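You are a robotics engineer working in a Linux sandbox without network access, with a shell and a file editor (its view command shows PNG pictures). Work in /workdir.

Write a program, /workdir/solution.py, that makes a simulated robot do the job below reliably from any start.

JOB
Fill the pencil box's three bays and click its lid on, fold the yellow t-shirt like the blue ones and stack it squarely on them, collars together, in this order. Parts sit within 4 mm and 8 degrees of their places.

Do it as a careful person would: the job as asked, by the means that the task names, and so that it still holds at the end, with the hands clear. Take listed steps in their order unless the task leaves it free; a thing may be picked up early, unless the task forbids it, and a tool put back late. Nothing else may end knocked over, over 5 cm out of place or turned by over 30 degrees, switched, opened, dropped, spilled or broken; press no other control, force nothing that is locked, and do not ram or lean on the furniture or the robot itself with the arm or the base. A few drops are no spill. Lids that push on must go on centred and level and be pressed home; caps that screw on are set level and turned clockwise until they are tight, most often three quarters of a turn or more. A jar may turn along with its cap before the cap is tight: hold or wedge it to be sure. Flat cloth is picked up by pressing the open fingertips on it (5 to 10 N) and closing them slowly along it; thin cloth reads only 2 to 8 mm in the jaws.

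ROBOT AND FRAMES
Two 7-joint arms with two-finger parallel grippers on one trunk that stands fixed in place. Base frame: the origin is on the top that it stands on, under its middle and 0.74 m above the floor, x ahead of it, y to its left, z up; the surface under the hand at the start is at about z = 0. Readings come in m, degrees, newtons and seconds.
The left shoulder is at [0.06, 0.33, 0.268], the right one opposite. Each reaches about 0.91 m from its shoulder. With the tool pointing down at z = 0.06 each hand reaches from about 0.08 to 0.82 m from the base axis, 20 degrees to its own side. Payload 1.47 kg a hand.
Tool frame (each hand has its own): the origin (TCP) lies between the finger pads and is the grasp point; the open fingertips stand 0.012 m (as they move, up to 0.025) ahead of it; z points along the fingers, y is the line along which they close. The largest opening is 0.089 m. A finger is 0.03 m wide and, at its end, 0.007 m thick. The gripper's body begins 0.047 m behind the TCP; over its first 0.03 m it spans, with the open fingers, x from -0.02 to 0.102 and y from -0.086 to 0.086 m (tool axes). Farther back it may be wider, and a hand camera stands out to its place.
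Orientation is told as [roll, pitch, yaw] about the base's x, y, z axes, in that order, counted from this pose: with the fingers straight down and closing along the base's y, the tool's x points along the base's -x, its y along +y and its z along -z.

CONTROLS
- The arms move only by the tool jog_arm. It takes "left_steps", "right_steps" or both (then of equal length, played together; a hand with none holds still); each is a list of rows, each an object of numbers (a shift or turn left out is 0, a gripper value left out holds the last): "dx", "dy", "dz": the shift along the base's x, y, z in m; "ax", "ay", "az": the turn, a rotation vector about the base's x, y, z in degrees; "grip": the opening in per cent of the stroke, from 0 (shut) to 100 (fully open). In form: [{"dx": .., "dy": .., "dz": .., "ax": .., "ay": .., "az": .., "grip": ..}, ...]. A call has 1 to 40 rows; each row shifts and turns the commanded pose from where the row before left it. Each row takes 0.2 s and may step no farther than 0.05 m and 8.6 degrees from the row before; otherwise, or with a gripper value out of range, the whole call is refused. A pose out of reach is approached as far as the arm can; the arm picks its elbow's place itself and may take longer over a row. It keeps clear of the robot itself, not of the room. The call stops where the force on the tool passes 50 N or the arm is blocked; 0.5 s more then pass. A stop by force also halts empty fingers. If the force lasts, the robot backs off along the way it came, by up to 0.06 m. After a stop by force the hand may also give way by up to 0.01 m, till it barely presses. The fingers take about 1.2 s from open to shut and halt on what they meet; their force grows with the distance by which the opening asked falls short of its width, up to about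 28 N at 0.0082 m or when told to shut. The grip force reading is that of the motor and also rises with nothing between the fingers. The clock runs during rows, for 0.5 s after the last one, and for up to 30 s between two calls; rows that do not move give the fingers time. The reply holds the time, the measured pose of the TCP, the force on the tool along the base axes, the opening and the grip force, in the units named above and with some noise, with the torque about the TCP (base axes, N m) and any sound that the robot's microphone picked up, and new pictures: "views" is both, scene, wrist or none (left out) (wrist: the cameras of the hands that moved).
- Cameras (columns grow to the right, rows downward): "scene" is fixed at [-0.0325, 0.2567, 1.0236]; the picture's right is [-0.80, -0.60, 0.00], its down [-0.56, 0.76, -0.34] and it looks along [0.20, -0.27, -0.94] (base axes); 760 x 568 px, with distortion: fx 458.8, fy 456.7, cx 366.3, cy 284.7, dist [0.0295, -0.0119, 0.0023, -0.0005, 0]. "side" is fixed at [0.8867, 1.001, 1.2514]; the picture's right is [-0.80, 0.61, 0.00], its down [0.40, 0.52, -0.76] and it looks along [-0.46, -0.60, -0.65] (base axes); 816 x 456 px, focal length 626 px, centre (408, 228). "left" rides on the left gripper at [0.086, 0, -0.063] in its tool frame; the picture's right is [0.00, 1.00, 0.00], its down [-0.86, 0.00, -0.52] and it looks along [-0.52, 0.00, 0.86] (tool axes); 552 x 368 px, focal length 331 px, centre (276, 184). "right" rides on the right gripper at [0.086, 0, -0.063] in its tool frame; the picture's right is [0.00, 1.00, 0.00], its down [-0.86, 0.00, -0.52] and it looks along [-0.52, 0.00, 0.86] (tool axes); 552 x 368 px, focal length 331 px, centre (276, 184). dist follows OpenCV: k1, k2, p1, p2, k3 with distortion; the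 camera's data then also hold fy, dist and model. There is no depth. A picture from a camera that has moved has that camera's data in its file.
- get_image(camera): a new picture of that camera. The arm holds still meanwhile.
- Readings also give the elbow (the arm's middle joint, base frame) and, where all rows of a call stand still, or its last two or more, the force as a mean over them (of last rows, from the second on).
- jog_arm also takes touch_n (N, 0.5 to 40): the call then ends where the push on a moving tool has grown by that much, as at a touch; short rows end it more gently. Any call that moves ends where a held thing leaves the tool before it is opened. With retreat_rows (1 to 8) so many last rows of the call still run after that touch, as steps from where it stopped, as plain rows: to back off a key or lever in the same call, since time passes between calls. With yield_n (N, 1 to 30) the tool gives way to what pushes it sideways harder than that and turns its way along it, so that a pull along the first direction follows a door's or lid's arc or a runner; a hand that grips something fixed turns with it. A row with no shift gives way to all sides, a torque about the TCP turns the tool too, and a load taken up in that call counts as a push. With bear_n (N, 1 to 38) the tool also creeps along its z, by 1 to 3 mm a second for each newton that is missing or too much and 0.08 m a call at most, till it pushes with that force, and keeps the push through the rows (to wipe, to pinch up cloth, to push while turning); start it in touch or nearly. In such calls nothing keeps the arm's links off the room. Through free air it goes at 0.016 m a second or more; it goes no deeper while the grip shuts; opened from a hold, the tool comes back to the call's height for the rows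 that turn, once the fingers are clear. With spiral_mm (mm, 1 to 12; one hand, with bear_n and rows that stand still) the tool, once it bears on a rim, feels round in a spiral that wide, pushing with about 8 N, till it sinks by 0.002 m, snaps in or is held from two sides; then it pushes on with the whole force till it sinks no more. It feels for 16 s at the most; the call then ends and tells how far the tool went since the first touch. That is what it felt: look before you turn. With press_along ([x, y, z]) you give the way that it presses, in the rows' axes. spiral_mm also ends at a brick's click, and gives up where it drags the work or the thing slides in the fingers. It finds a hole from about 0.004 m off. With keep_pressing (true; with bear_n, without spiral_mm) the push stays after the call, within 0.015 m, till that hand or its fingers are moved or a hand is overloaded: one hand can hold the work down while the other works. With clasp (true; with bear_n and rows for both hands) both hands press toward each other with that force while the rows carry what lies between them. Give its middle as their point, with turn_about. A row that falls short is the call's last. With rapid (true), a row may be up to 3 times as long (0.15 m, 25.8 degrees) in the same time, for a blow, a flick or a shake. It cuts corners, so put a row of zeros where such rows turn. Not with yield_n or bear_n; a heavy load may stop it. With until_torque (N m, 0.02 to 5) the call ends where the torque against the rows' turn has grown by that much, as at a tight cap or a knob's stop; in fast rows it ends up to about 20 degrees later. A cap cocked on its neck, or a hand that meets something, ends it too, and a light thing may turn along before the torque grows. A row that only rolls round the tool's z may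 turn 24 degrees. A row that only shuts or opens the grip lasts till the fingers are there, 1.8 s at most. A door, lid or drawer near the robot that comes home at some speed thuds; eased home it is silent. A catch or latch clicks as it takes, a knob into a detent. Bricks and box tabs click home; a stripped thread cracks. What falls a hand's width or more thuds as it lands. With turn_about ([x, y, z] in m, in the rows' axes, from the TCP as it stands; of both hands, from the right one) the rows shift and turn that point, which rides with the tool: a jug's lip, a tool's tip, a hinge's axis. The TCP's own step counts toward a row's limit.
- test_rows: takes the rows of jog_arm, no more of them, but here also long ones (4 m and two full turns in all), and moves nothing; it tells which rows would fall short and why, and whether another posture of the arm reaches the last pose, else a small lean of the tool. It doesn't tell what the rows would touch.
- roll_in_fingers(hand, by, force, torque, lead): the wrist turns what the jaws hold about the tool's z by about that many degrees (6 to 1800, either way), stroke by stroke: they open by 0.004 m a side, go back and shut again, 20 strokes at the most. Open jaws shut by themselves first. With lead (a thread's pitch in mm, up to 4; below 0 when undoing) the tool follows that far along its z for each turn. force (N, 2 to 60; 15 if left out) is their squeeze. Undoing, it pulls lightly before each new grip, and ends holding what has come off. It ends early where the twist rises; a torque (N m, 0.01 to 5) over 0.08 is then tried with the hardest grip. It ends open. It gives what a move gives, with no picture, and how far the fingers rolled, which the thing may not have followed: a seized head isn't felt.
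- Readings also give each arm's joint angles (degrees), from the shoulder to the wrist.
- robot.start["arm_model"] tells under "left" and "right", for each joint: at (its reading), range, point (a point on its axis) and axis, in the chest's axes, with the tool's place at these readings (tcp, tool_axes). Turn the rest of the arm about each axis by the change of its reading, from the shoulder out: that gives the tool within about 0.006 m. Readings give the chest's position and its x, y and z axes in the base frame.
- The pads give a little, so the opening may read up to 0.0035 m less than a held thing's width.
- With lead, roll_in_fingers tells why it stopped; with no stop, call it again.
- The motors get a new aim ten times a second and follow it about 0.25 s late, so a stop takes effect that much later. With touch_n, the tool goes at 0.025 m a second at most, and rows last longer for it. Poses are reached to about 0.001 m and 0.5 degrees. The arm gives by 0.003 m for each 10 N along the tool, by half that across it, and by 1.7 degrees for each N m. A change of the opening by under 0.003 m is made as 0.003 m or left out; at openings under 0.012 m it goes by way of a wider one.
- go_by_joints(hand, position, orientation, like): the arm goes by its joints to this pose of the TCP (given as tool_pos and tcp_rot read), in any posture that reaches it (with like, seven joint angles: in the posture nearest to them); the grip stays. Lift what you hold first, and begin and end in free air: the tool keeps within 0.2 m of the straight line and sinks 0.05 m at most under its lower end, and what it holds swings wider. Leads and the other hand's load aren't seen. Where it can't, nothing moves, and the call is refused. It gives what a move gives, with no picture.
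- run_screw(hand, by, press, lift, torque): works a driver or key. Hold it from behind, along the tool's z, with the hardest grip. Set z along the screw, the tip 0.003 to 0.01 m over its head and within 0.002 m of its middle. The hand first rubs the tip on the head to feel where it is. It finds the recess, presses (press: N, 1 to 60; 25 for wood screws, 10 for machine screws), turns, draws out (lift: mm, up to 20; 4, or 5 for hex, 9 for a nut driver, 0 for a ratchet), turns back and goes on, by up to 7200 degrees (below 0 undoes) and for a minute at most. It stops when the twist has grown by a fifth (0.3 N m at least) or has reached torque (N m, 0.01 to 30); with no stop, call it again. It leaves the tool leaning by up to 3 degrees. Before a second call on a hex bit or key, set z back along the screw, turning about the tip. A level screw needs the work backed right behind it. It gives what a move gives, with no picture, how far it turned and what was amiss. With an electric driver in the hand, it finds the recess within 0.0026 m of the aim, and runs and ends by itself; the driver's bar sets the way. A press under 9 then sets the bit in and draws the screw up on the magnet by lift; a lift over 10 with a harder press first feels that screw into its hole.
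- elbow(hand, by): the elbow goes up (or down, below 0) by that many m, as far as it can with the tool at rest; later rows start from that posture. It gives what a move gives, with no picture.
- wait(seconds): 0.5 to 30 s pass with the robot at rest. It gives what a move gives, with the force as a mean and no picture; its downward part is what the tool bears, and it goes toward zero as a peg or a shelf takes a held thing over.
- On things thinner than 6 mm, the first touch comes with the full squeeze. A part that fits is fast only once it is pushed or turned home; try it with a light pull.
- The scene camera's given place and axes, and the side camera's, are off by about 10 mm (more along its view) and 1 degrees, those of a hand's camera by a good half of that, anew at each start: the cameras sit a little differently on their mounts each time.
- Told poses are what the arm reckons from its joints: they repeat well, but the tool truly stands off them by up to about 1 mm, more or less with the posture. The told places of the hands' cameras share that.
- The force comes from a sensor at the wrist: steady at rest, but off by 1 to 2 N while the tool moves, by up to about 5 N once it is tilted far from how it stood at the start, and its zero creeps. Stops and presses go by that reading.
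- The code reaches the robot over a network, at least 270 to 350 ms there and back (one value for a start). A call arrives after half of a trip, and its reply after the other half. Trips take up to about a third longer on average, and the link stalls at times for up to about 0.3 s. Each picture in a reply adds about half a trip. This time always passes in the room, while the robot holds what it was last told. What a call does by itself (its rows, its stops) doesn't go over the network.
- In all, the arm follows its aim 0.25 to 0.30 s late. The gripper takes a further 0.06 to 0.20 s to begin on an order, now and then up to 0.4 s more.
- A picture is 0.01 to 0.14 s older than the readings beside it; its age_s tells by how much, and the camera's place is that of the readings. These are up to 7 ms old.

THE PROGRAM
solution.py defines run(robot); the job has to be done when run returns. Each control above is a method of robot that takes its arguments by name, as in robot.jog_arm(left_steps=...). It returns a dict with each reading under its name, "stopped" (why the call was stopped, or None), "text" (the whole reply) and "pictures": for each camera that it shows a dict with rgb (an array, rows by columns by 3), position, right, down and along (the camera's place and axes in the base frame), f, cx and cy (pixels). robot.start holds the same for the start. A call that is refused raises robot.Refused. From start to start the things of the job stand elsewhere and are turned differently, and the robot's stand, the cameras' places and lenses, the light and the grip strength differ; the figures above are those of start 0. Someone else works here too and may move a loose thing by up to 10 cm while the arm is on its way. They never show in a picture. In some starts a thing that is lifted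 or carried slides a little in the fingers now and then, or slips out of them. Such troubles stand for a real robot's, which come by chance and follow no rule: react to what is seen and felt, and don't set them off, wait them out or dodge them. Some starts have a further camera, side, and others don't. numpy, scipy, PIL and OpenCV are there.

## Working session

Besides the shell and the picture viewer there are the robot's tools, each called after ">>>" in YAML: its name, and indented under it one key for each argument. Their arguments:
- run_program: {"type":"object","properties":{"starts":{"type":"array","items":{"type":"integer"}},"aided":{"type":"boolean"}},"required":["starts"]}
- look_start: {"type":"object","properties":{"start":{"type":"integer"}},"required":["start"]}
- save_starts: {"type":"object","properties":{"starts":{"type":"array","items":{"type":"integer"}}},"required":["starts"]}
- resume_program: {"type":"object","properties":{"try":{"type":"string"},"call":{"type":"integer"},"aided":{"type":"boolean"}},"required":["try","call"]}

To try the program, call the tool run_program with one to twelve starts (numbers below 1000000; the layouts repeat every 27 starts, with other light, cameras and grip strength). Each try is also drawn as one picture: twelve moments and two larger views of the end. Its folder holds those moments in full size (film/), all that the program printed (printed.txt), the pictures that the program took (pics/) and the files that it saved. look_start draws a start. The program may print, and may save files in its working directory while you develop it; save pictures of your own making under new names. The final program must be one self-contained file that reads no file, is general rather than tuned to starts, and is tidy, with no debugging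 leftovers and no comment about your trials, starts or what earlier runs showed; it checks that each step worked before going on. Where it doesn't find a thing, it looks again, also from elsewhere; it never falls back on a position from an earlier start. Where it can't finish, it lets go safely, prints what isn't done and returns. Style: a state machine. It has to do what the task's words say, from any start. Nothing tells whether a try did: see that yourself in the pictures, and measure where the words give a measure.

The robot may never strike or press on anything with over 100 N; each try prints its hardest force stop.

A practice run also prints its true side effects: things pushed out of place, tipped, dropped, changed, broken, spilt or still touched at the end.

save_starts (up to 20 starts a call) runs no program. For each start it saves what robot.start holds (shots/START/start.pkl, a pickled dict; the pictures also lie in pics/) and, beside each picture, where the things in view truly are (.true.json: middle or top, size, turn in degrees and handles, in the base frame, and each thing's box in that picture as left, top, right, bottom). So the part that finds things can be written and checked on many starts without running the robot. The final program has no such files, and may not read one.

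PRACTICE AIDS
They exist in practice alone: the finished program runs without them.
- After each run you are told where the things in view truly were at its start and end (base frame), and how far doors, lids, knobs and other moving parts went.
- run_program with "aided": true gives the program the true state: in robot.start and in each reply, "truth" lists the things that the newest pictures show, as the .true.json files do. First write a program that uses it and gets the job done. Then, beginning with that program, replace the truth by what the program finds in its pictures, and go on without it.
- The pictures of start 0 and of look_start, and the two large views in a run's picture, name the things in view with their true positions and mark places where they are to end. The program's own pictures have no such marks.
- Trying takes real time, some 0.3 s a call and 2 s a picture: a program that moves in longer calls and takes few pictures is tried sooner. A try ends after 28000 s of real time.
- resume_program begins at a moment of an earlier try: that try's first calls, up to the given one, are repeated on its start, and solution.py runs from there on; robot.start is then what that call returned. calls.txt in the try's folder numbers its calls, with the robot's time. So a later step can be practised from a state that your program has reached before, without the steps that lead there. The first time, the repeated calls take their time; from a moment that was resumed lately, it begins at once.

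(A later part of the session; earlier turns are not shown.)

```bash
cd /workdir; cat src/50_shape.py src/55_folds.py
```

```text
# ---------------------------------------------------------------- seeing the shirts

# Half of the yellow shirt lying flat: x runs from the middle of the hem to the collar, y to the side.
HEM, ARMPIT, CUFF_LOW, CUFF, SHOULDER, COLLAR, NAPE = HALF_SHIRT = np.array(
    [(0, 0.157), (0.255, 0.157), (0.243, 0.198), (0.322, 0.254), (0.392, 0.135), (0.437, 0.052), (0.424, 0)])
SHIRT = np.vstack([HALF_SHIRT * [1, -1], HALF_SHIRT[-2::-1]])
SIDES = np.array([1, -1])
PILE_SIZE, PILE_HEIGHT = np.array([0.229, 0.189]), 0.048
EDGE_LIMIT, STRAY_LIMIT = 0.025, 0.015  # how far a neat shirt may be off the pile's edges, and a part of it stick out


class Shape:
    """The outline of the yellow shirt on a level plane, as one picture shows it."""
    STEP = 0.0015

    def __init__(self, view, near, z):
        grid = grid_points(Place(near, 0), 0.45, self.STEP)
        mask = (view.sample(view.mask("shirt"), at_height(grid, z)) > 0.5).astype(np.uint8)
        mask = cv2.morphologyEx(cv2.morphologyEx(mask, cv2.MORPH_OPEN, disc(2)), cv2.MORPH_CLOSE, disc(3))
        outlines = cv2.findContours(mask, cv2.RETR_EXTERNAL, cv2.CHAIN_APPROX_NONE)[0]
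        outline = max(outlines, key=cv2.contourArea, default=None)
        if outline is None or cv2.contourArea(outline) * self.STEP ** 2 < 0.012:
            raise Setback("the yellow shirt is not in view")
        self.view, self.origin = view, grid[0, 0]
        self.mask = cv2.drawContours(0 * mask, [outline], 0, 1, -1)
        self.points = grid[self.mask > 0]
        self.edge = self.origin + outline[:, 0] * self.STEP
        self.middle = self.points.mean(0)
        self.whole = (picture_margin(view.project(at_height(self.edge, z)), 18) < 2).mean() < 0.02

    def covers(self, points):
        cells = np.clip(np.round((points - self.origin) / self.STEP).astype(int), 0, len(self.mask) - 1)
        return self.mask[cells[..., 1], cells[..., 0]] > 0

    def tip(self, frame, direction, near=(0, 0), within=np.inf):
        """The farthest point of the outline along a direction, among those near a point; all in a frame."""
        edge = frame.into(self.edge)
        return edge[np.argmax(edge @ direction - 100 * np.maximum(np.linalg.norm(edge - near, axis=1) - within, 0))]

    def flanks(self, frame, first, last):
        """Where the outline runs on the left and on the right of the frame's axis, between two distances along it."""
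        x, y = frame.into(self.edge).T
        return np.percentile(np.r_[y[(x > first) & (x < last)], 0.0], [75, 25])

    def collar(self, frame):
        return np.array([self.tip(frame, (1, 0.1 * side), COLLAR * (1, side), 0.05) for side in SIDES])

    def hem_corner(self, frame, side):
        """Where to take hold of a corner of the hem."""
        return self.tip(frame, (-1, side)) + (0.014, -side * 0.015)

    def cuff_corner(self, frame, side):
        """Where to take hold of a sleeve."""
        cuff, cloth = self.tip(frame, (0.25, side), CUFF * (1, side), 0.13), frame.into(self.points)
        return cuff + unit(cloth[np.linalg.norm(cloth - cuff, axis=1) < 0.03].mean(0) - cuff) * 0.019

    def shoulder_corner(self, frame, side):
        """Where to take hold of a shoulder once the sides are folded in."""
        return self.tip(frame, (1, side * 2.0)) - (0.012, side * 0.014)

    def body(self, frame):
        """The frame of the spread shirt, from its sides and hem, starting at a rough one."""
        left, right = (frame.out(self.tip(frame, (-1, side * 0.6))) for side in SIDES)
        frame = Place((left + right) / 2, angle_of(left - right) - np.pi / 2)
        for _ in range(2):
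            x, y = frame.into(self.edge).T
            sides = [(x > 0.04) & (x < 0.2) & (np.abs(side * y - HEM[1]) < 0.04) for side in SIDES]
            hem = (np.abs(x) < 0.06) & (np.abs(y) < 0.11)
            if min(part.sum() for part in (*sides, hem)) < 40:
                break
            slope, offset = np.mean([np.polyfit(x[side], y[side], 1) for side in sides], 0)
            frame = Place(frame.out((np.median(x[hem]), offset)), frame.angle + np.arctan(slope))
        return frame

    def is_spread(self, frame):
        """Whether the shirt's lower half lies open."""
        filled = self.covers(grid_points(Place(frame.out((0.11, 0)), frame.angle), (0.08, 0.12), 0.01)).mean()
        return filled > 0.93 and abs(np.ptp(self.flanks(frame, 0.03, 0.13)) - 2 * HEM[1]) < 0.04

    def is_flat(self, frame):
        """Whether the collar and both shoulders lie out too."""
        return self.collar(frame)[:, 0].min() > 0.412 and self.covers(frame.out([(0.388, 0.1), (0.388, -0.1)])).all()

    def aligned(self, frame):
        """The frame from the middle of the hem to that of the collar, starting at a rough one; sides may be folded in."""
        flanks = self.flanks(frame, 0.03, 0.13)
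        unfolded = flanks * SIDES > 0.13
        offset = (flanks - SIDES * 0.155)[unfolded].mean() if unfolded.any() else flanks.mean()
        x, y = frame.into(self.edge).T
        hem = frame.out((np.percentile(x[np.abs(y - offset) < 0.06], 22), offset))
        return Place(hem, angle_of(frame.out(self.collar(frame).mean(0)) - hem))

    def packet(self, frame):
        """The frame at the middle of the folded shirt, headed toward the collar as a rough one is, and its size."""
        angle = frame.angle + wrap(rectangle(self.points)[0].angle - frame.angle, np.pi / 2)
        frame, size = extents(self.points, angle)
        x, y = frame.into(self.edge).T
        flanks = [(np.abs(x / size[0] + 0.07) < 0.32) & (y * side > 0) for side in SIDES]
        spine = (np.abs(y / size[1]) < 0.36) & (x < 0)
        slopes = [np.polyfit(x[part], y[part], 1)[0] for part in flanks] + [-np.polyfit(y[spine], x[spine], 1)[0]]
        frame, size = extents(self.points, angle + np.clip(np.mean(slopes), -0.2, 0.2))
        return Place(frame.out((0, frame.into(self.middle)[1])), frame.angle), size

    def stray(self, frame):
        """The point that sticks out farthest from a flank of the folded shirt, in its frame, and by how much."""
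        edge, found = frame.into(self.edge), []
        for side in SIDES:
            x, y = edge[(np.abs(edge[:, 0] + 0.008) < 0.078) & (edge[:, 1] * side > 0)].T
            inner = x < np.inf
            for _ in range(4):
                out = (y - np.polyval(np.polyfit(x[inner], y[inner], 1), x)) * side
                inner = out <= np.percentile(out, 60)
            found.append((np.array([x, y])[:, np.argmax(out)], out.max()))
        return max(found, key=lambda pair: pair[1])

    def corners(self, radius=0.022):
        """The outline's sharp points, each as a place that is headed into the cloth."""
        rim = heading(np.radians(np.arange(0, 360, 4))).T
        inside = np.mean([self.covers(self.edge[:, None] + rim * radius * f) for f in (0.5, 0.75, 1)], 0)
        share = ndimage.gaussian_filter1d(inside.mean(1), 1, mode="wrap")
        sharp = (share == ndimage.minimum_filter1d(share, 21, mode="wrap")) & (share < 0.38)
        return [Place(point, angle_of(weights @ rim)) for point, weights in zip(self.edge[sharp], inside[sharp])]


def blue_cloth(view, near):
    """The points of the biggest blue patch at the height of the pile's top; none if there is only a speck."""
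    patches = view.blobs("blue", PILE_HEIGHT - 0.006, near, 0.33, 0.0015, 0.02)
    return patches[0] if patches and len(patches[0]) > 1500 else None


def pile_place(points):
    """The pile of blue shirts, headed toward its collars: the end whose corners slope away. None if it doesn't show whole."""
    place, size = rectangle(points, 0.3)
    if np.abs(size - PILE_SIZE + 0.015).max() > 0.02:
        return None
    x, y = place.into(points).T
    in_corner = (np.abs(x) > size[0] / 2 - 0.025) & (np.abs(y) > size[1] / 2 - 0.03)
    return Place(place.xy, place.angle + np.pi * (x[in_corner].sum() > 0))


# ---------------------------------------------------------------- the strokes that fold a shirt
# The fingers open before the last waypoint of each, so that the cloth runs out of them and lies down flat.

# Ways up for the hem, as (distance past the fold in the shirt's top, height). The low one leaves the sleeves lying.
LOW_LIFT = [(-0.2, 0.14), (-0.05, 0.24), (0.03, 0.25), (-0.02, 0.305)]
HIGH_LIFT = [(-0.29, 0.15), (-0.13, 0.3), (0.01, 0.39), (-0.09, 0.325)]
DRAW = 0.18  # how far the shirt slides toward the robot as its shoulders are lifted
BITE = 0.026  # how much of the folded edge the fingers take


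def spreading(cuff, side, bed):
    """Lift a cuff's corner till the shirt hangs free, then lay the shirt down on the bed, hem first."""
    inward = bed.angle - side * np.pi / 2
    turn, start = wrap(inward - cuff.angle), cuff.out((0.019, 0))
    track = [(bed.out((x, side * y)), z, turn, UPRIGHT) for x, y, z in
             ((0.04, 0.217, 0.41), (0.075, 0.232, 0.32), (0.21, 0.232, 0.17), (0.345, 0.232, 0.014), (0.345, 0.24, 0.02))]
    return Stroke(start, cuff.angle + np.pi / 2, [((2 * start + track[0][0]) / 3, 0.28, turn / 2, UPRIGHT)] + track, 0.5, hover=0.12)


def hem_lift(frame, corners, fold, bed, way):
    """Hang the shirt up by its hem, so that its top falls flat, and lay it back on the bed."""
    half = np.linalg.norm(corners[0] - corners[1]) / 2
    strokes = []
    for (x, y), side in zip(corners, SIDES):
        up = [(frame.out((fold + dx, y)), z) for dx, z in way]
        down = [(bed.out((to, side * (half + out))), z) for to, out, z in
                ((0.21, 0, 0.26), (0.11, 0, 0.15), (0.045, 0, 0.06), (0.018, 0, 0.012), (0, 0.015, 0.014))]
        strokes.append(Stroke(frame.out((x, y)), frame.angle + side * 0.7, [(*point, 0.0, UPRIGHT) for point in up + down], 0.35))
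    return strokes


def arch(frame, start, end, rise, lean, last_height, trail):
    """Waypoints that swing a point of the cloth over a fold line; the fingers come to point back at the fold."""
    start, end = frame.out([start, end])
    half, back = np.linalg.norm(start - end) / 2, unit(start - end)
    return [(start + (end - start) * f, 0.012 + (last_height - 0.012) * f + half * rise * h, 0.0, back * lean * f)
            for f, h in ((0.2, 0.65), (0.5, 1.0), (0.8, 0.6), (1.0, 0.0))] + [(end - back * trail, last_height + 0.002, 0.0, back * lean)]


def side_fold(frame, point, trail):
    """Fold a point of the shirt's side over the crease, which runs a little inward toward the hem."""
    side = np.sign(point[1])
    crease = Place((0, side * 0.088), side * 0.04)
    end = crease.out(crease.into(point) * (1, -1))
    return Stroke(frame.out(point), frame.angle + side * 0.1, arch(frame, point, end, 0.75, 0.8, 0.014 + 0.022 * point[0], trail),
                  0.25 + point[0])


def half_fold(frame, point, line):
    """Take a shoulder over a line to the hem. It draws the shirt nearer first, as the fingers of a stretched arm hook the cloth."""
    x, y = point
    way = arch(frame, (x + DRAW, y), (2 * line - x + DRAW, y), 0.65, 0.6, 0.024, 0.035)
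    way[0] = frame.out((x + 0.085, y)), 0.195, 0.0, UPRIGHT
    return Stroke(frame.out(point), frame.angle + np.pi / 2, way, lean=heading(frame.angle - np.pi / 2) * 0.35 * np.sign(y))


def towing(frame, length, pile, gate):
    """Draw the folded shirt by its folded edge up onto the pile, from the collars' end; if there is a gate, through that.

    The trailing end lags in a bend, so the hand swings wide and turns a little farther than the shirt is to."""
    turn, ahead, back = wrap(pile.angle - frame.angle), heading(frame.angle) * 0.3, heading(pile.angle) * 0.75
    start = frame.out((BITE - SCOOP - length / 2, 0))
    way = [(start, 0.055, 0.0, ahead)]
    if gate:
        turn, ramp = turn + 0.15, Place(pile.out((-0.09, 0)), pile.angle + 0.13)
        way += [(gate.out((0.02, 0)), 0.1, 0.0, ahead), ((gate.out((-0.1, 0)) + ramp.out((0.26, 0))) / 2, 0.12, turn / 2, ahead),
                (ramp.out((0.19, 0)), 0.12, turn, back), (ramp.out((0.09, 0)), 0.11, turn, back)]
    else:
        turn += 0.06
        way += [(pile.out((x, 0)), 0.11, turn, back) for x in (0.13, 0.0)]
    way += [(pile.out((x - length / 2, 0)), PILE_HEIGHT + z, turn, back) for x, z in ((0.021, 0.018), (-0.004, 0.022))]
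    return Stroke(start, frame.angle + np.pi / 2, way, 0.0)


def tugging(frame, size, pile):
    """Ways to draw the folded shirt square on the pile, by the points of its rim that have farthest to go outward."""
    rim, normals = outline_points(SQUARE * (size / 2 - 0.022), 0.045)
    ways = frame.into(pile.out(rim)) - rim
    usable = (normals[:, 0] < 0.5) & (np.abs(pile.into(frame.out(rim))) < PILE_SIZE / 2 - 0.015).all(1)
    merit = (ways * normals).sum(1) + np.linalg.norm(ways, axis=1) / 2
    turn, height = wrap(pile.angle - frame.angle), PILE_HEIGHT + 0.018
    for k in np.argsort(-merit - usable)[:4]:
        if merit[k] > 0:
            way = [(pile.out(rim[k] + normals[k] * out), height, turn, UPRIGHT) for out in (0.0, 0.016)]
            yield Stroke(frame.out(rim[k]), frame.angle + angle_of(normals[k]) + np.pi / 2, way, 0.2, height=PILE_HEIGHT + 0.004)


def tucking(frame, point, excess):
    """Push in, with the flat of the shut fingers, a point that sticks out of the stacked shirt's flank."""
    outward = np.array([0, np.sign(point[1])])
    start, end = frame.out([point + outward * 0.018, point - outward * (excess + 0.006)])
    way = [(spot, PILE_HEIGHT + 0.003, 0.0, UPRIGHT) for spot in (start, end, start)]
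    return Stroke(start, frame.angle, way, 0.15, height=PILE_HEIGHT + 0.02)
```

```bash
cd /workdir; cat src/60_laundry.py
```

```text
# ---------------------------------------------------------------- folding and stacking the yellow shirt

class Laundry:
    """Knows where the yellow shirt and the pile lie, and works on the shirt.

    The shirt is folded on the bed: a stretch of the bench that both hands reach. Where the robot stands between the bed
    and the pile, the folded shirt passes through a gate between the mast and an arm's column."""

    def __init__(self, rig, heap):
        self.rig, self.middle = rig, heap
        self.bench = self.gate = self.bed = self.pile = self.frame = self.size = self.stray = self.excess = None

    def choose_bed(self, bench):
        self.bench = bench
        mast, column = bench.into((0, 0))[0], self.rig.arms["right"].shoulder[:2]
        self.gate = Place(column * 0.43, angle_of(column) + np.pi / 2) if mast > BENCH[1, 0] / 2 else None
        away, back, angle = (-0.51, 0.55, -15) if self.gate else (0.585, 0.535, 188)
        self.frame = self.bed = Place(bench.out((mast + away, back)), bench.angle + np.radians(angle))

    # looking

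    def see(self, outline, distance, z=0.004):
        """The shirt's shape, expected within an outline; looked for from other places if it doesn't show whole."""
        shape, points = None, at_height(outline, z)
        for slant in SLANTS:
            try:
                shape = Shape(look(self.rig, points, distance, slant=slant), points.mean(0), z)
                self.middle = shape.middle
                if shape.whole:
                    break
            except Setback:
                self.middle = find_heap(self.rig.picture("scene"), self.middle)
            points, distance = points + at_height(self.middle, z) - points.mean(0), min(distance + 0.08, 0.56)
        if not shape:
            raise Setback("the yellow shirt is nowhere to be seen")
        return shape

    def see_spread(self):
        return self.see(self.frame.out(SHIRT * 1.04 - (0.01, 0)), 0.53)

    def see_packet(self, ground):
        """Look at the folded shirt. Its frame is now at its middle, headed toward the collar."""
        shape = self.see(ring(self.frame.xy, 0.165), 0.36, ground + 0.012)
        self.frame, self.size = shape.packet(self.frame)
        self.stray, self.excess = shape.stray(self.frame)
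        return shape

    def set_pile(self, pile):
        self.pile = pile
        self.rig.heaps["pile"] = (*at_height(pile.out([(-0.06, 0), (0.06, 0)]), -0.1), 0.17)

    def look_at_pile(self, near):
        """A picture that shows the whole pile near a point, or None."""
        for slant in SLANTS[:1] + SLANTS:
            view = look(self.rig, ring(near, 0.17, PILE_HEIGHT), 0.36, slant=slant)
            points = blue_cloth(view, near)
            if points is None:
                break
            if pile := pile_place(points):
                self.set_pile(pile)
                return view
            near = points.mean(0)
        return None

    def find_pile(self, bench):
        """Look where the scene camera shows blue cloth, and then along the bench. Gives a picture of the pile."""
        hints = [points.mean(0) for points in self.rig.picture("scene").blobs("blue", PILE_HEIGHT, step=0.004) if len(points) > 1200]
        for near in hints + list(bench.out(list(product((1.0, 0.6, 0.2), (0.2, 0.55))))):
            with suppress(Refusal):
                if view := self.look_at_pile(near):
                    return view
        raise Setback("the blue shirts are nowhere to be seen")

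    # handling

    def work(self, strokes, halts=()):
        action = Action(self.rig, strokes).approach()
        action.pinch(0.027)
        action.carry(0.027, halts=halts)

    def fetch(self):
        """Drag the heap to the middle of the bed, turned so that each hand has one of its ends. False if it is there already."""
        shape = self.see(ring(self.middle, 0.16), 0.38, 0.02)
        via, goal, turn = ((0.21, -0.02), (0.33, 0.09), 0.0) if self.gate else ((0.282, 0.133), (0.26, 0), -1.05)
        via, goal = self.bed.out([via, goal])
        self.rig.heaps["shirt"] = heap_capsule(shape.middle)
        if np.linalg.norm(shape.middle - goal) < 0.07:
            return False
        left = min(np.linalg.norm(shape.middle - goal) / np.linalg.norm(via - goal), 1)
        way = [(goal + (via - goal) * left, 0.03, 0.0, UPRIGHT), (goal, 0.03, turn * left, UPRIGHT)]
        action = Action(self.rig, [Stroke(shape.middle, self.bench.angle + 0.35, way, 1.5, height=0.03, hover=0.11)]).approach()
        action.descend(0.06, (0.02, 0.0))
        action.shut([grip_row(0.0)])
        action.carry(0.06, step=0.03, trailing=0)
        self.middle, self.rig.heaps["shirt"] = goal, heap_capsule(goal)
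        return True

    def spread(self):
        """Open the heap out by the two corners that lie farthest apart: the cuffs."""
        corners = self.see(ring(self.middle, 0.16), 0.38).corners()
        if len(corners) < 2:
            raise Setback("the heap shows no corners to take it by")
        ends = max(product(corners, repeat=2), key=lambda pair: np.linalg.norm(pair[0].xy - pair[1].xy))
        ends = sorted(ends, key=lambda end: -self.bed.into(end.xy)[1])
        self.work([spreading(end, side, self.bed) for end, side in zip(ends, SIDES)])
        self.rig.heaps.pop("shirt", None)
        self.frame = self.bed

    def lift_by_hem(self, shape, high):
        frame = self.frame
        fold = min(shape.tip(frame, (1, 0), (0.3, 0), 0.07)[0], frame.into(self.bed.out((0.39, 0)))[0])
        corners = [shape.hem_corner(frame, side) for side in SIDES]
        self.work(hem_lift(frame, corners, fold, self.bed, HIGH_LIFT if high else LOW_LIFT), () if high else (1, 2, 3, 4))
        self.frame = self.bed

    def fold_side(self):
        """Fold in what stands out at one side. False if both sides are in."""
        shape = self.see_spread()
        self.frame = frame = shape.aligned(self.frame)
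        for side in SIDES:
            corners = (shape.hem_corner(frame, side), 0.006), (shape.cuff_corner(frame, side), 0.035)
            if strokes := [side_fold(frame, point, trail) for point, trail in corners if point[1] * side > 0.1 + 0.05 * point[0]]:
                self.work(strokes)
                return True
        return False

    def fold_half(self):
        shape = self.see(self.frame.out(list(product((-0.02, 0.45), (-0.12, 0.12)))), 0.45, 0.008)
        self.frame = frame = shape.aligned(self.frame)
        line = shape.collar(frame)[:, 0].mean() - 0.245
        self.work([half_fold(frame, shape.shoulder_corner(frame, side), line) for side in SIDES])
        self.frame = Place(frame.out((line + DRAW - 0.125, 0)), frame.angle + np.pi)

    def line_up(self):
        """Slide the folded shirt to where the way onto the pile begins. False if it is there already."""
        lane, distance = (self.gate, 0.24) if self.gate else (self.pile, 0.3)
        goal = Place(lane.out((distance, 0)), lane.angle)
        turn = wrap(goal.angle - self.frame.angle)
        if abs(turn) < 0.1 and np.linalg.norm(goal.xy - self.frame.xy) < 0.018:
            return False
        way = [(goal.out((-0.03, 0)), 0.01, turn, None)]
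        action = Action(self.rig, [Stroke(self.frame.out((-0.03, 0)), self.frame.angle, way, 0.8, height=0.01)]).approach()
        action.descend(WIDE_OPEN, (0.02, 0.003, -0.008))
        action.slide(4)
        self.frame = goal
        return True

    def stack(self):
        action = Action(self.rig, [towing(self.frame, self.size[0], self.pile, self.gate)]).approach()
        action.scoop(heading(self.frame.angle))
        action.carry(0.04, step=0.035)
        self.frame = self.pile

    def misfit(self):
        """Look at the shirt on the pile. Gives how far its corners are from lying square and centred, at the most."""
        points = blue_cloth(self.see_packet(PILE_HEIGHT).view, self.pile.xy)
        if points is not None:
            bounds = np.percentile(self.pile.into(points), [1, 99], axis=0)
            self.set_pile(Place(self.pile.out((bounds - np.clip(bounds, -PILE_SIZE / 2, PILE_SIZE / 2)).sum(0)), self.pile.angle))
        corners = SQUARE * self.size / 2
        return np.abs(self.pile.into(self.frame.out(corners)) - corners).max()

    def reaches_pile(self):
        return (np.abs(self.pile.into(self.frame.out((0.03 - self.size[0] / 2, 0)))) < PILE_SIZE / 2 + (0.0, 0.02)).all()

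    def tug(self):
        for stroke in tugging(self.frame, self.size, self.pile):
            with suppress(Refusal):
                action = Action(self.rig, [stroke]).approach()
                break
        else:
            raise Refusal("no hand reaches the shirt's rim")
        action.pinch(0.045, 5)
        action.carry(0.04, step=0.025)
        self.frame = self.pile

    def tuck(self):
        action = Action(self.rig, [tucking(self.frame, self.stray, self.excess)]).approach()
        action.descend(0.0, [0.012])
        unhindered(action.follow(range(3, action.last + 1), 0.015))
```

```bash
cd /workdir; cat src/70_job.py
```

```text
# ---------------------------------------------------------------- the state machine

MISREADINGS = (ValueError, LookupError, TypeError, cv2.error)  # what a fit raises where a picture shows too little


class Job:
    """Each state is a method that does or checks one step and gives the name of the next state."""
    GOALS = ["fill the pencil box", "click its lid on", "fold the yellow t-shirt", "stack it squarely on the blue ones"]
    # For each state: the goal that it serves, how often it may be entered, and the state that follows a setback in it.
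    STATES = {"survey": (0, 3, "survey"),
              "overview": (0, 36, "overview"),
              "calibrate": (0, 3, "overview"),
              "fill": (0, 44, "overview"),
              "check_bays": (0, 12, "overview"),
              "cover": (1, 10, "overview"),
              "find_lid": (1, 4, "find_lid"),
              "press": (1, 6, "find_lid"),
              "find_pile": (2, 2, "find_pile"),
              "fetch": (2, 6, "fetch"),
              "spread": (2, 5, "spread"),
              "smooth": (2, 8, "smooth"),
              "fold_sides": (2, 10, "fold_sides"),
              "fold_half": (2, 4, "fold_sides"),
              "line_up": (3, 9, "line_up"),
              "stack": (3, 4, "inspect"),
              "inspect": (3, 14, "inspect"),
              "square_up": (3, 4, "inspect"),
              "tuck_in": (3, 3, "inspect")}

    def __init__(self, robot):
        self.rig = Rig(robot)
        self.visits = Counter()
        self.desk = self.laundry = None

    def run(self):
        state, trouble = "survey", "the step has no effect"
        while state != "done":
            goal, limit, fallback = self.STATES[state]
            self.visits[state] += 1
            if self.visits[state] > limit:
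                print("Not done: %s (%s: %s)." % ("; ".join(self.GOALS[goal:]), state, trouble))
                break
            try:
                state = getattr(self, state)()
            except (Setback, *MISREADINGS) as setback:
                print("Setback in %s: %s." % (state, setback))
                state, trouble = fallback, setback
                self.make_safe()

    def make_safe(self):
        """Put down what is held, and take the hands off the work."""
        for step in ([self.desk.set_down] if self.desk else []) + [self.rig.lift_off]:
            with suppress(Setback):
                step()

    # the room

    def survey(self):
        rig = self.rig
        for hand in HANDS:
            if self.visits["survey"] > 1:
                rig.shift(hand, (rig.arms[hand].shoulder + (0.25, 0, 0.05) - rig.pose(hand)[0]) / 2)
            rig.grip(hand, WIDE_OPEN)
            rig.mountings[hand] = fit_fingers([rig.picture(hand)])[0]
        scene = rig.picture("scene")
        board, heap = find_board(scene), find_heap(scene, None)
        if not board or heap is None:
            raise Setback("the scene camera does not show the work")
        bench = find_bench([scene], Place(board.out((-0.2, -0.27)), board.angle))
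        rig.walls, rig.heaps["shirt"] = walls_round(bench), heap_capsule(heap)
        self.desk, self.laundry = Desk(rig, bench, board), Laundry(rig, heap)
        return "overview"

    def refit_bench(self, views):
        self.desk.bench = find_bench(views, self.desk.bench)
        self.rig.walls = walls_round(self.desk.bench)

    def overview(self):
        """Find the school things: at first, once the hands' cameras are calibrated, and whenever they may have moved."""
        desk = self.desk
        desk.search({item.name for item in ITEMS + [LID]} - desk.seated | (set() if desk.box else {"pencil box"}))
        self.refit_bench([desk.overview])
        return "fill" if len(desk.hands) == 2 or desk.hands and self.visits["calibrate"] > 1 else "calibrate"

    def calibrate(self):
        for hand in HANDS:
            if hand not in self.desk.hands:
                self.desk.calibrate(hand)
        return "overview"

    # the pencil box

    def fill(self):
        item = next((item for item in ITEMS if item.name not in self.desk.seated), None)
        if not item:
            return "check_bays"
        hand = self.desk.put_on_box(item)
        if not hand:
            return "overview"
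        if not self.desk.lies_down(hand, item):
            raise Setback("the %s does not lie down in its bay" % item.name)
        self.desk.seated.add(item.name)
        return "fill"

    def check_bays(self):
        if self.desk.is_covered():
            self.desk.make_room(LID)
            return "overview"
        self.desk.seated -= self.desk.misplaced()
        return "cover" if len(self.desk.seated) == len(ITEMS) else "fill"

    def cover(self):
        self.desk.closed = False
        return "press" if self.desk.put_on_box(LID) else "overview"

    def find_lid(self):
        self.desk.search([LID.name])
        return "press" if same_place(self.desk.places[LID.name], self.desk.box, 0.008, 8) else "overview"

    def press(self):
        """The lid is home if it has clicked and is down, or if it is down from end to end."""
        self.desk.closed, self.rig.heard, down = True, "", []
        for along in (0.0, 0.04, -0.04):
            down.append(abs(self.desk.press_lid(along) - CLOSED_HEIGHT) < 0.0025)
            if down[-1] and "snap" in self.rig.heard:
                return "find_pile"
        return "find_pile" if all(down) else "cover"

    # the shirt

    def find_pile(self):
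        self.refit_bench([self.desk.overview, self.laundry.find_pile(self.desk.bench)])
        self.laundry.choose_bed(self.desk.bench)
        return "fetch"

    def fetch(self):
        return "fetch" if self.laundry.fetch() else "spread"

    def spread(self):
        self.laundry.spread()
        return "smooth"

    def smooth(self):
        laundry = self.laundry
        shape = laundry.see_spread()
        laundry.frame = shape.body(laundry.frame)
        if not shape.is_spread(laundry.frame):
            return "spread"
        if shape.is_flat(shape.aligned(laundry.frame)):
            return "fold_sides"
        laundry.lift_by_hem(shape, high=self.visits["smooth"] > 1)
        return "smooth"

    def fold_sides(self):
        return "fold_sides" if self.laundry.fold_side() else "fold_half"

    def fold_half(self):
        self.laundry.fold_half()
        return "line_up"

    def line_up(self):
        laundry = self.laundry
        laundry.look_at_pile(laundry.pile.xy)
        laundry.see_packet(0.0)
        return "line_up" if laundry.line_up() else "stack"

    def stack(self):
        self.laundry.stack()
        return "inspect"

    def inspect(self):
        """Measure the shirt on the pile, and mend what is not well within the limits while there are tries left."""
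        laundry = self.laundry
        misfit = laundry.misfit()
        if misfit > EDGE_LIMIT and not laundry.reaches_pile():
            return "line_up"
        for state, share in (("square_up", misfit / EDGE_LIMIT), ("tuck_in", laundry.excess / STRAY_LIMIT)):
            if share > 0.7 and self.visits[state] < self.STATES[state][1]:
                return state
        faults = {"is not folded to their size": np.abs(laundry.size - PILE_SIZE).max() > EDGE_LIMIT,
                  "does not lie square": misfit > EDGE_LIMIT, "a part of it sticks out": laundry.excess > STRAY_LIMIT}
        faults = " and ".join(fault for fault, found in faults.items() if found)
        print("Not done: the yellow t-shirt lies on the blue ones, but %s." % faults if faults else "Done.")
        return "done"

    def square_up(self):
        self.laundry.tug()
        return "inspect"

    def tuck_in(self):
        self.laundry.tuck()
        return "inspect"


def run(robot):
    Job(robot).run()
```

```bash
cd /workdir; cat src/25_stroke.py; cat tools/hf2.py; cat /tmp/st.py; cat /tmp/bl.py; cat b.sh
```

```text
# ---------------------------------------------------------------- ways for a hand that works on cloth

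SCOOP = 0.02  # how far a hand moves in while it scoops up an edge
UPRIGHT = np.zeros(2)
DOWN = [0, 0, -1]


def tip_pose(point, side, lean):
    """The pose that puts the lowest corner of the fingertips on a point."""
    axes = tool_axes(side, lean)
    corner = -0.013 * np.clip(axes[..., 2, 0] / 0.2, -1, 1)[..., None] * axes[..., 0]
    return point - axes[..., 2] * TIP - corner, axes


def tip_height(pose):
    position, axes = pose
    return position[2] + axes[2, 2] * (TIP + 0.001) - 0.014 * abs(axes[2, 0])


def raised(pose, by):
    return pose[0] + UP * by, pose[1]


def shifted(offset):
    return lambda pose, tag: ((pose[0] + offset)[None], pose[1][None], np.zeros(1), tag[None])


def withdrawn(pose, tag):
    """A stage that draws the fingers out of the cloth, backward and up."""
    return shifted(UP * 0.045 - pose[1][:, 2] * 0.03)(pose, tag)


def carried(point, turn, wish, shoulder):
    """A stage that takes the fingertips to a point, turned and leaned since the pinch as wished or as reach demands.

    With no wish, both fingertips stay level. A tag is (camera side and tilt at the pinch, present lean)."""
    outward = angle_of(point - shoulder)
    spread = [heading(outward + a) * np.radians(size) for size, angles in
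              ((0, [0]), (18, np.arange(6) * 1.047), (33, np.arange(8) * 0.785), (47, [0, 0.6, -0.6, 1.3, -1.3]),
               (62, [0, 0.5, -0.5]), (78, [0, 0.35, -0.35])) for a in angles]

    def stage(pose, tag):
        side, tilt, lean = tag[0] + turn, tag[1], tag[2:]
        ridge, across = heading(side), heading(side + np.pi / 2)
        if wish is None:
            change = np.radians([0, 12, -12, 24, -24, 36, -36])
            leans, cost = np.outer(np.clip(tilt + change, -0.85, 0.85), ridge), np.abs(change)
        else:
            best = wish + ridge * tilt
            leans = np.array(spread + [lean, (best + lean) / 2] + [best + across * f for f in (0, -0.3, 0.3, -0.6, 0.6)])
            cost = ((leans - best) ** 2).sum(1) + 0.2 * ((leans - lean) ** 2).sum(1) + 2 * ((leans - best) @ ridge) ** 2
        near = np.linalg.norm(leans - lean, axis=1) < 1.0
        tags = np.hstack([np.tile(tag[:2], (near.sum(), 1)), leans[near]])
        return (*tip_pose(point, np.full(len(tags), side), leans[near]), cost[near], tags)
    return stage


class Stroke:
    """Take hold of cloth at a point, with the fingers' flats along the angle ridge, and carry it through waypoints.

    A waypoint is (point, height, turn since the pinch, wished lean since the pinch). slack is how far the fingers may
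    be turned from the ridge, and lean is wished at the pinch. The poses of a plan are: over the cloth, on it,
    just lifted, one for each waypoint, and withdrawn."""

    def __init__(self, point, ridge, waypoints, slack=0.25, lean=UPRIGHT, height=0.0, hover=0.07):
        self.point, self.ridge, self.waypoints = point, ridge, waypoints
        self.slack, self.lean, self.height, self.hover = slack, lean, height, hover

    def plan(self, rig, hand, count, others=None, **effort):
        """The hand rests at its last waypoint till count of them are over."""
        turns = np.linspace(-1, 1, 3 + 2 * int(self.slack / 0.45)) if self.slack else [0.0]
        turn, flip, tilt = (g.ravel() for g in np.meshgrid(turns, [0, np.pi], np.radians(np.arange(-48, 49, 12))))
        sides = self.ridge + turn * self.slack + flip
        leans = (heading(sides) * tilt).T
        cost = (0.3 + self.slack) * turn ** 2 + 3.0 * ((leans - self.lean) ** 2).sum(1)
        first = (*tip_pose(at_height(self.point, self.height + self.hover), sides, leans), cost,
                 np.column_stack([sides, tilt, leans]))
        stages = [shifted(-UP * self.hover), shifted(UP * 0.012)]
        stages += [carried(at_height(point, height), turn, wish, rig.arms[hand].shoulder)
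                   for point, height, turn, wish in self.waypoints]
        stages += [shifted(0 * UP)] * (count - len(self.waypoints))
        return rig.plan(hand, first, stages + [withdrawn], others, **effort)


def plan_strokes(rig, strokes):
    """Plans for one stroke, or for two that are made together; the cheapest way to share them out is taken."""
    count = max(len(stroke.waypoints) for stroke in strokes)
    for effort in ({"width": 24, "wild": 10}, {"width": 70, "wild": 30}):
        alone = {(k, hand): stroke.plan(rig, hand, count, **effort) for k, stroke in enumerate(strokes) for hand in HANDS}
        options = []
        for (k, hand), lead in alone.items():
            if lead and len(strokes) == 1:
                options.append([lead])
            elif lead and alone[1 - k, other_hand(hand)]:
                options.append([lead, strokes[1 - k].plan(rig, other_hand(hand), count, lead.postures, **effort)][::1 - 2 * k])
        options = [plans for plans in options if all(plans)]
        if options:
            return min(options, key=lambda plans: sum(plan.cost for plan in plans))
    raise Refusal("the hands cannot reach the work as it lies")


class Action:
    """The making of one stroke, or of two together."""

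    def __init__(self, rig, strokes):
        self.rig, self.plans = rig, plan_strokes(rig, strokes)
        self.hands, self.last = [plan.hand for plan in self.plans], len(self.plans[0].poses) - 1

    def jog(self, rows, **options):
        return self.rig.jog({hand: rows for hand in self.hands}, **options)

    def follow(self, indices, step):
        return self.rig.jog(self.rig.rows({plan.hand: [plan.poses[k] for k in indices] for plan in self.plans}, step), most=16)

    def approach(self):
        self.rig.take_up(self.plans)
        return self

    def descend(self, opening, heights):
        """Bring the opened fingers down through these heights over the work."""
        self.jog([grip_row(opening)])
        ways = {plan.hand: [raised(plan.poses[1], z) for z in heights] for plan in self.plans}
        unhindered(self.rig.jog(self.rig.rows(ways)))

    def shut(self, rows, **options):
        self.jog(rows, **options)
        if min(self.rig.width(hand) for hand in self.hands) < 0.001:
            self.break_off(0.04)
            raise Setback("the fingers took no cloth")

    def pinch(self, opening, force=7):
        self.descend(opening, (0.016, 0.006, 0.002))
        self.shut([{}, {}, grip_row(0.0)], bear_n=force, press_along=DOWN)

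    def scoop(self, inward):
        """Take a thick edge: one finger stays where it bears on the cloth, and the other one sweeps the edge up to it."""
        self.descend(0.05, (0.03, 0.015, 0.008))
        dx, dy = inward * SCOOP / 3
        self.shut([{}, {}] + [dict(grip_row(opening), dx=dx, dy=dy) for opening in (0.035, 0.02, 0.0)], bear_n=7, press_along=DOWN)

    def carry(self, opening, step=0.048, halts=(), trailing=1):
        """Take the held cloth through the waypoints, resting at some, and open the fingers before the trailing ones.

        If a hand loses its cloth on the way up, or is hindered, the cloth is laid back."""
        summit = np.argmax([tip_height(pose) for pose in self.plans[0].poses[:-1]])
        first = 2
        for last in [3 + halt for halt in halts] + [self.last - 1 - trailing]:
            leg = range(first, last + 1)
            stopped = self.follow(leg, step)["stopped"]
            if stopped:
                at = min(leg, key=lambda k: np.linalg.norm(self.plans[0].poses[k][0] - self.rig.pose(self.hands[0])[0]))
                if at < summit or "left the tool" not in stopped or len(self.hands) == 1:
                    if max(self.rig.width(hand) for hand in self.hands) > 0.001:
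                        self.follow(range(max(at - 1, 2), 1, -1), 0.035)
                    self.break_off(opening)
                    raise Setback(stopped)
                self.follow(range(at, last + 1), step)
            first = last + 1
        self.jog([grip_row(opening)])
        self.withdraw(first)

    def break_off(self, opening):
        self.jog([grip_row(opening)])
        self.jog([{"dz": 0.025}] * 2)

    def withdraw(self, first):
        for begin in (first, self.last, self.last):
            if not self.follow(range(begin, self.last + 1), 0.03)["stopped"]:
                return

    def slide(self, force, step=0.03):
        """Bear down on the work and take it along through the waypoints."""
        rows = self.rig.rows({plan.hand: plan.poses[3:-1] for plan in self.plans}, step,
                             {plan.hand: plan.poses[1] for plan in self.plans})
        self.rig.jog({hand: [{}] + rows[hand] for hand in rows}, most=24, bear_n=force, press_along=DOWN)
        self.withdraw(self.last)
exec(open('/workdir/tools/hf.py').read().split('for s in sys.argv')[0])
D={}
for f in sorted(glob.glob('/workdir/runs/0[23]*/state_*_fill.pkl')): D[int(f.split('start')[1].split('/')[0])%27]=f
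for k in sorted(D)[int(sys.argv[1])::2]:
    try:
        with open(D[k],'rb') as f: u=_U(f); u.robot=None; job=u.load()
    except Exception as e: print(k,e); continue
    start=pickle.load(open('/workdir/shots/%d/start.pkl'%k,'rb'))
    class R: pass
    R.start=start; rig=Rig(R); rig.walls=walls_round(job.desk.bench); L=Laundry(rig,None); L.choose_bed(job.desk.bench)
    fr=Place(L.bed.out((0.01,0)),L.bed.angle); s='%2d %s'%(k,fr)
    for v in ((0.085,0.015,0.17),(0.18,0.085,0.195)):
        st=[hf(fr,np.array([0.4,0.075*sd]),0.19,*v) for sd in SIDES]
        try: plans=plan_strokes(rig,st)
        except Setback: s+=' | FAIL'; continue
        s+=' |'+''.join(' %s %.1f %s'%(p.hand[0],p.cost,[int(np.degrees(np.arccos(min(1,-a[2,2])))) for _,a in (p.poses[2],p.poses[3],p.poses[-3])]) for p in plans)
    print(s,flush=True)
exec(open('/workdir/tools/off.py').read())
from cam import loadpic
log=lambda *a:None
def stray(self, frame, c, h):
    edge, found = frame.into(self.edge), []
    for side in SIDES:
        x, y = edge[(np.abs(edge[:, 0] + c) < h) & (edge[:, 1] * side > 0)].T
        inner = x < np.inf
        for _ in range(4):
            out = (y - np.polyval(np.polyfit(x[inner], y[inner], 1), x)) * side
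            inner = out <= np.percentile(out, 60)
        found.append((np.array([x, y])[:, np.argmax(out)], out.max()))
    return max(found, key=lambda pair: pair[1])
for d in dirs('039'):
    F=sorted(glob.glob(d+'/pics/*_left.png')+glob.glob(d+'/pics/*_right.png'))
    M={h:fit_fingers([View(loadpic([f for f in F if h in f][-1]))])[0] for h in HANDS}
    V=lambda f:View(loadpic(f),M['left' if 'left' in f else 'right'])
    near=V(F[-1]).on_plane(np.array([[276,150.]]),0.05)[0]; on=[]
    for f in F[::-1][:9]:
        v=V(f)
        if np.linalg.norm(v.on_plane(np.array([[276,150.]]),0.05)[0]-near)>0.1: continue
        pts=blue_cloth(v,near)
        if pts is not None and (pile:=pile_place(pts)): break
        on.insert(0,(f,v))
    for f,v in on:
        sh=Shape(v,pile.xy,0.06); fr,sz=sh.packet(pile); c=SQUARE*sz/2; E=pile.into(sh.edge)
        print(d[-4:],os.path.basename(f)[:3],rel(fr,pile),sz,'misfit %.3f'%np.abs(pile.into(fr.out(c))-c).max(),*['%s %.4f'%stray(sh,fr,*a) for a in((0.008,0.078),(0.013,0.073))],'beyond %.3f'%(np.abs(E[:,1]).max()-PILE_SIZE[1]/2))
exec(open('/workdir/tools/off.py').read())
from cam import loadpic
log=lambda *a:None
def stray(self, frame, lo):
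    edge, found = frame.into(self.edge), []
    for side in SIDES:
        x, y = edge[(edge[:,0]>lo)&(edge[:,0]<0.07) & (edge[:, 1] * side > 0)].T
        inner = x < np.inf
        for _ in range(4):
            out = (y - np.polyval(np.polyfit(x[inner], y[inner], 1), x)) * side
            inner = out <= np.percentile(out, 60)
        out[x<-0.065]=0
        found.append((np.array([x, y])[:, np.argmax(out)], out.max()))
    return max(found, key=lambda pair: pair[1])
for d in dirs('038')+dirs('039')+dirs('032'):
    F=sorted(glob.glob(d+'/pics/*_left.png')+glob.glob(d+'/pics/*_right.png')); out=[]
    near=View(loadpic(F[-1])).on_plane(np.array([[276,150.]]),0.05)[0]
    for f in F[::-1][:14]:
        v=View(loadpic(f)); c=v.on_plane(np.array([[276,165.]]),0.02)[0]; on=np.linalg.norm(c-near)<0.1
        try: sh=Shape(v,c,0.06 if on else 0.012)
        except Setback: continue
        if np.linalg.norm(sh.middle-c)>0.1: continue
        pl,sz=rectangle(sh.points)
        if max(sz)>0.3: break
        hull=cv2.convexHull(sh.edge.astype(np.float32)); depth=np.array([cv2.pointPolygonTest(hull,tuple(map(float,p)),True) for p in sh.edge]); E=pl.into(sh.edge)
        m=(np.abs(E[:,1])<0.06); a=pl.angle+np.pi*(depth[m&(E[:,0]<0)].mean()>depth[m&(E[:,0]>0)].mean())
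        fr,sz=sh.packet(Place(pl.xy,a)); E=fr.into(sh.edge)
        gap=max(np.linalg.norm(E-sz/2*(-1,s),axis=1).min() for s in SIDES); p,e=stray(sh,fr,-0.086)
        out.insert(0,'%s gap %2.0f stray %2.0f@%3.0f'%('P' if on else 'T',gap*1e3,e*1e3,p[0]*1e3))
    print(d[-4:],' | '.join(out))
#!/bin/bash
cd /workdir; cat src/[0-8]*.py exp/dev.py "$@" > solution.py
```

```bash
cd /workdir; cat tools/mock2.py | head -150; ls runs | tail -5; ls runs/039* | head -30
```

```text
"""Dry run of the cloth chain with drawn shapes."""
import sys,os,time
os.environ['OMP_NUM_THREADS']='1'; os.environ['OPENBLAS_NUM_THREADS']='1'
import numpy as np
sys.path.insert(0,'/workdir/tools')
from mock import Mock
from cam import truth
import cv2
for i in sys.argv[1:]:
    os.environ['START']=i; print('=====',i); t0=time.time()
    G={'__name__':'sol'}; exec(open('/workdir/solution.py').read(),G); Place=G['Place']; L=G['Laundry']; J=G['Job']; T=truth(int(i)%27)
    class V:
        def __init__(s,poly): s.poly=poly
        def mask(s,c): return None
        def blobs(s,*a): return []
        def project(s,p): return p[:,:2]*0+[276,100]
        def sample(s,im,grid):
            o=grid[0,0,:2]; d=grid[0,1,0]-o[0]; m=np.zeros(grid.shape[:2],np.uint8); cv2.fillPoly(m,[((s.poly-o)/d).astype(np.int32)],1); return m
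    def see(self,outline,distance,z=0.004):
        G['look'](self.rig,G['at_height'](outline,z),distance); v=job.visits
        if v['fetch']==1: poly=G['ring'](np.array(T['yellow t-shirt']['centre'][:2]),0.1)[:,:2]
        elif not v['smooth']: poly=Place(self.middle,self.bench.angle+np.radians(0 if self.gate else -50)).out(np.array([(-.16,-.03),(-.09,-.1),(.02,-.11),(.09,0),(.125,.055),(.06,.11),(-.06,.06)])+[.012,.004])
        elif v['inspect'] in (2,3):
            sd=5-2*v['inspect']; X=float(os.environ.get('X',0))
            poly=self.frame.out(np.array([(-.11,-.09),(.11,-.09),(.11,.09),(X+.015,.09),(X,.107),(X-.015,.09),(-.11,.09)])*(1,sd))
        elif v['inspect']==1: poly=Place(self.frame.out((0.01,0.015)),self.frame.angle-0.15).out([(-.11,-.09),(.11,-.09),(.11,.09),(-.11,.09)])
        elif v['line_up']: poly=self.frame.out([(-.11,-.09),(.11,-.09),(.11,.09),(-.11,.09)])
        else:
            P=G['SHIRT'].copy()
            if v['smooth']==1: P[:,0]=np.minimum(P[:,0],0.3)+0.07
            if v['fold_sides']>1: P[:,1]=np.minimum(P[:,1],0.09)
            if v['fold_sides']>2: P[:,1]=np.maximum(P[:,1],-0.09)
            poly=self.frame.out(P)
        sh=G['Shape'](V(poly),poly.mean(0),z); self.middle=sh.middle; return sh
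    L.see=see
    def lap(self,near):
        G['look'](self.rig,G['ring'](near,0.17,0.048),0.36)
        t=T.get('folded t-shirt'); self.set_pile(Place(t['centre'],np.radians(t['yaw']+90)) if t else Place(job.desk.bench.out((0.97,0.19)),job.desk.bench.angle+np.pi/2)); return True
    L.look_at_pile=lap
    def search(self,names):
        b=[t for n,t in T.items() if 'board' in n and 'shirt' not in n]
        rng=np.random.default_rng(int(i))
        self.board=Place(np.array(b[0]['centre'][:2] if b else self.board.xy)+rng.normal(0,0.004,2),self.board.angle)
    G['Desk'].search=search; J.calibrate=lambda s:'find_pile'; J.refit_bench=lambda s,v:None
    job=J(Mock(int(i)%27,G)); job.run(); print('cpu',time.time()-t0)
039_start3019
039_start3020
039_start3021
039_start3022
039_start3023
runs/039_start3012:
calls.txt
film
film.png
pics
printed.txt
solution.py

runs/039_start3013:
calls.txt
film
film.png
pics
printed.txt
solution.py

runs/039_start3014:
calls.txt
film
film.png
pics
printed.txt
solution.py

runs/039_start3015:
calls.txt
film
film.png
pics
printed.txt
```

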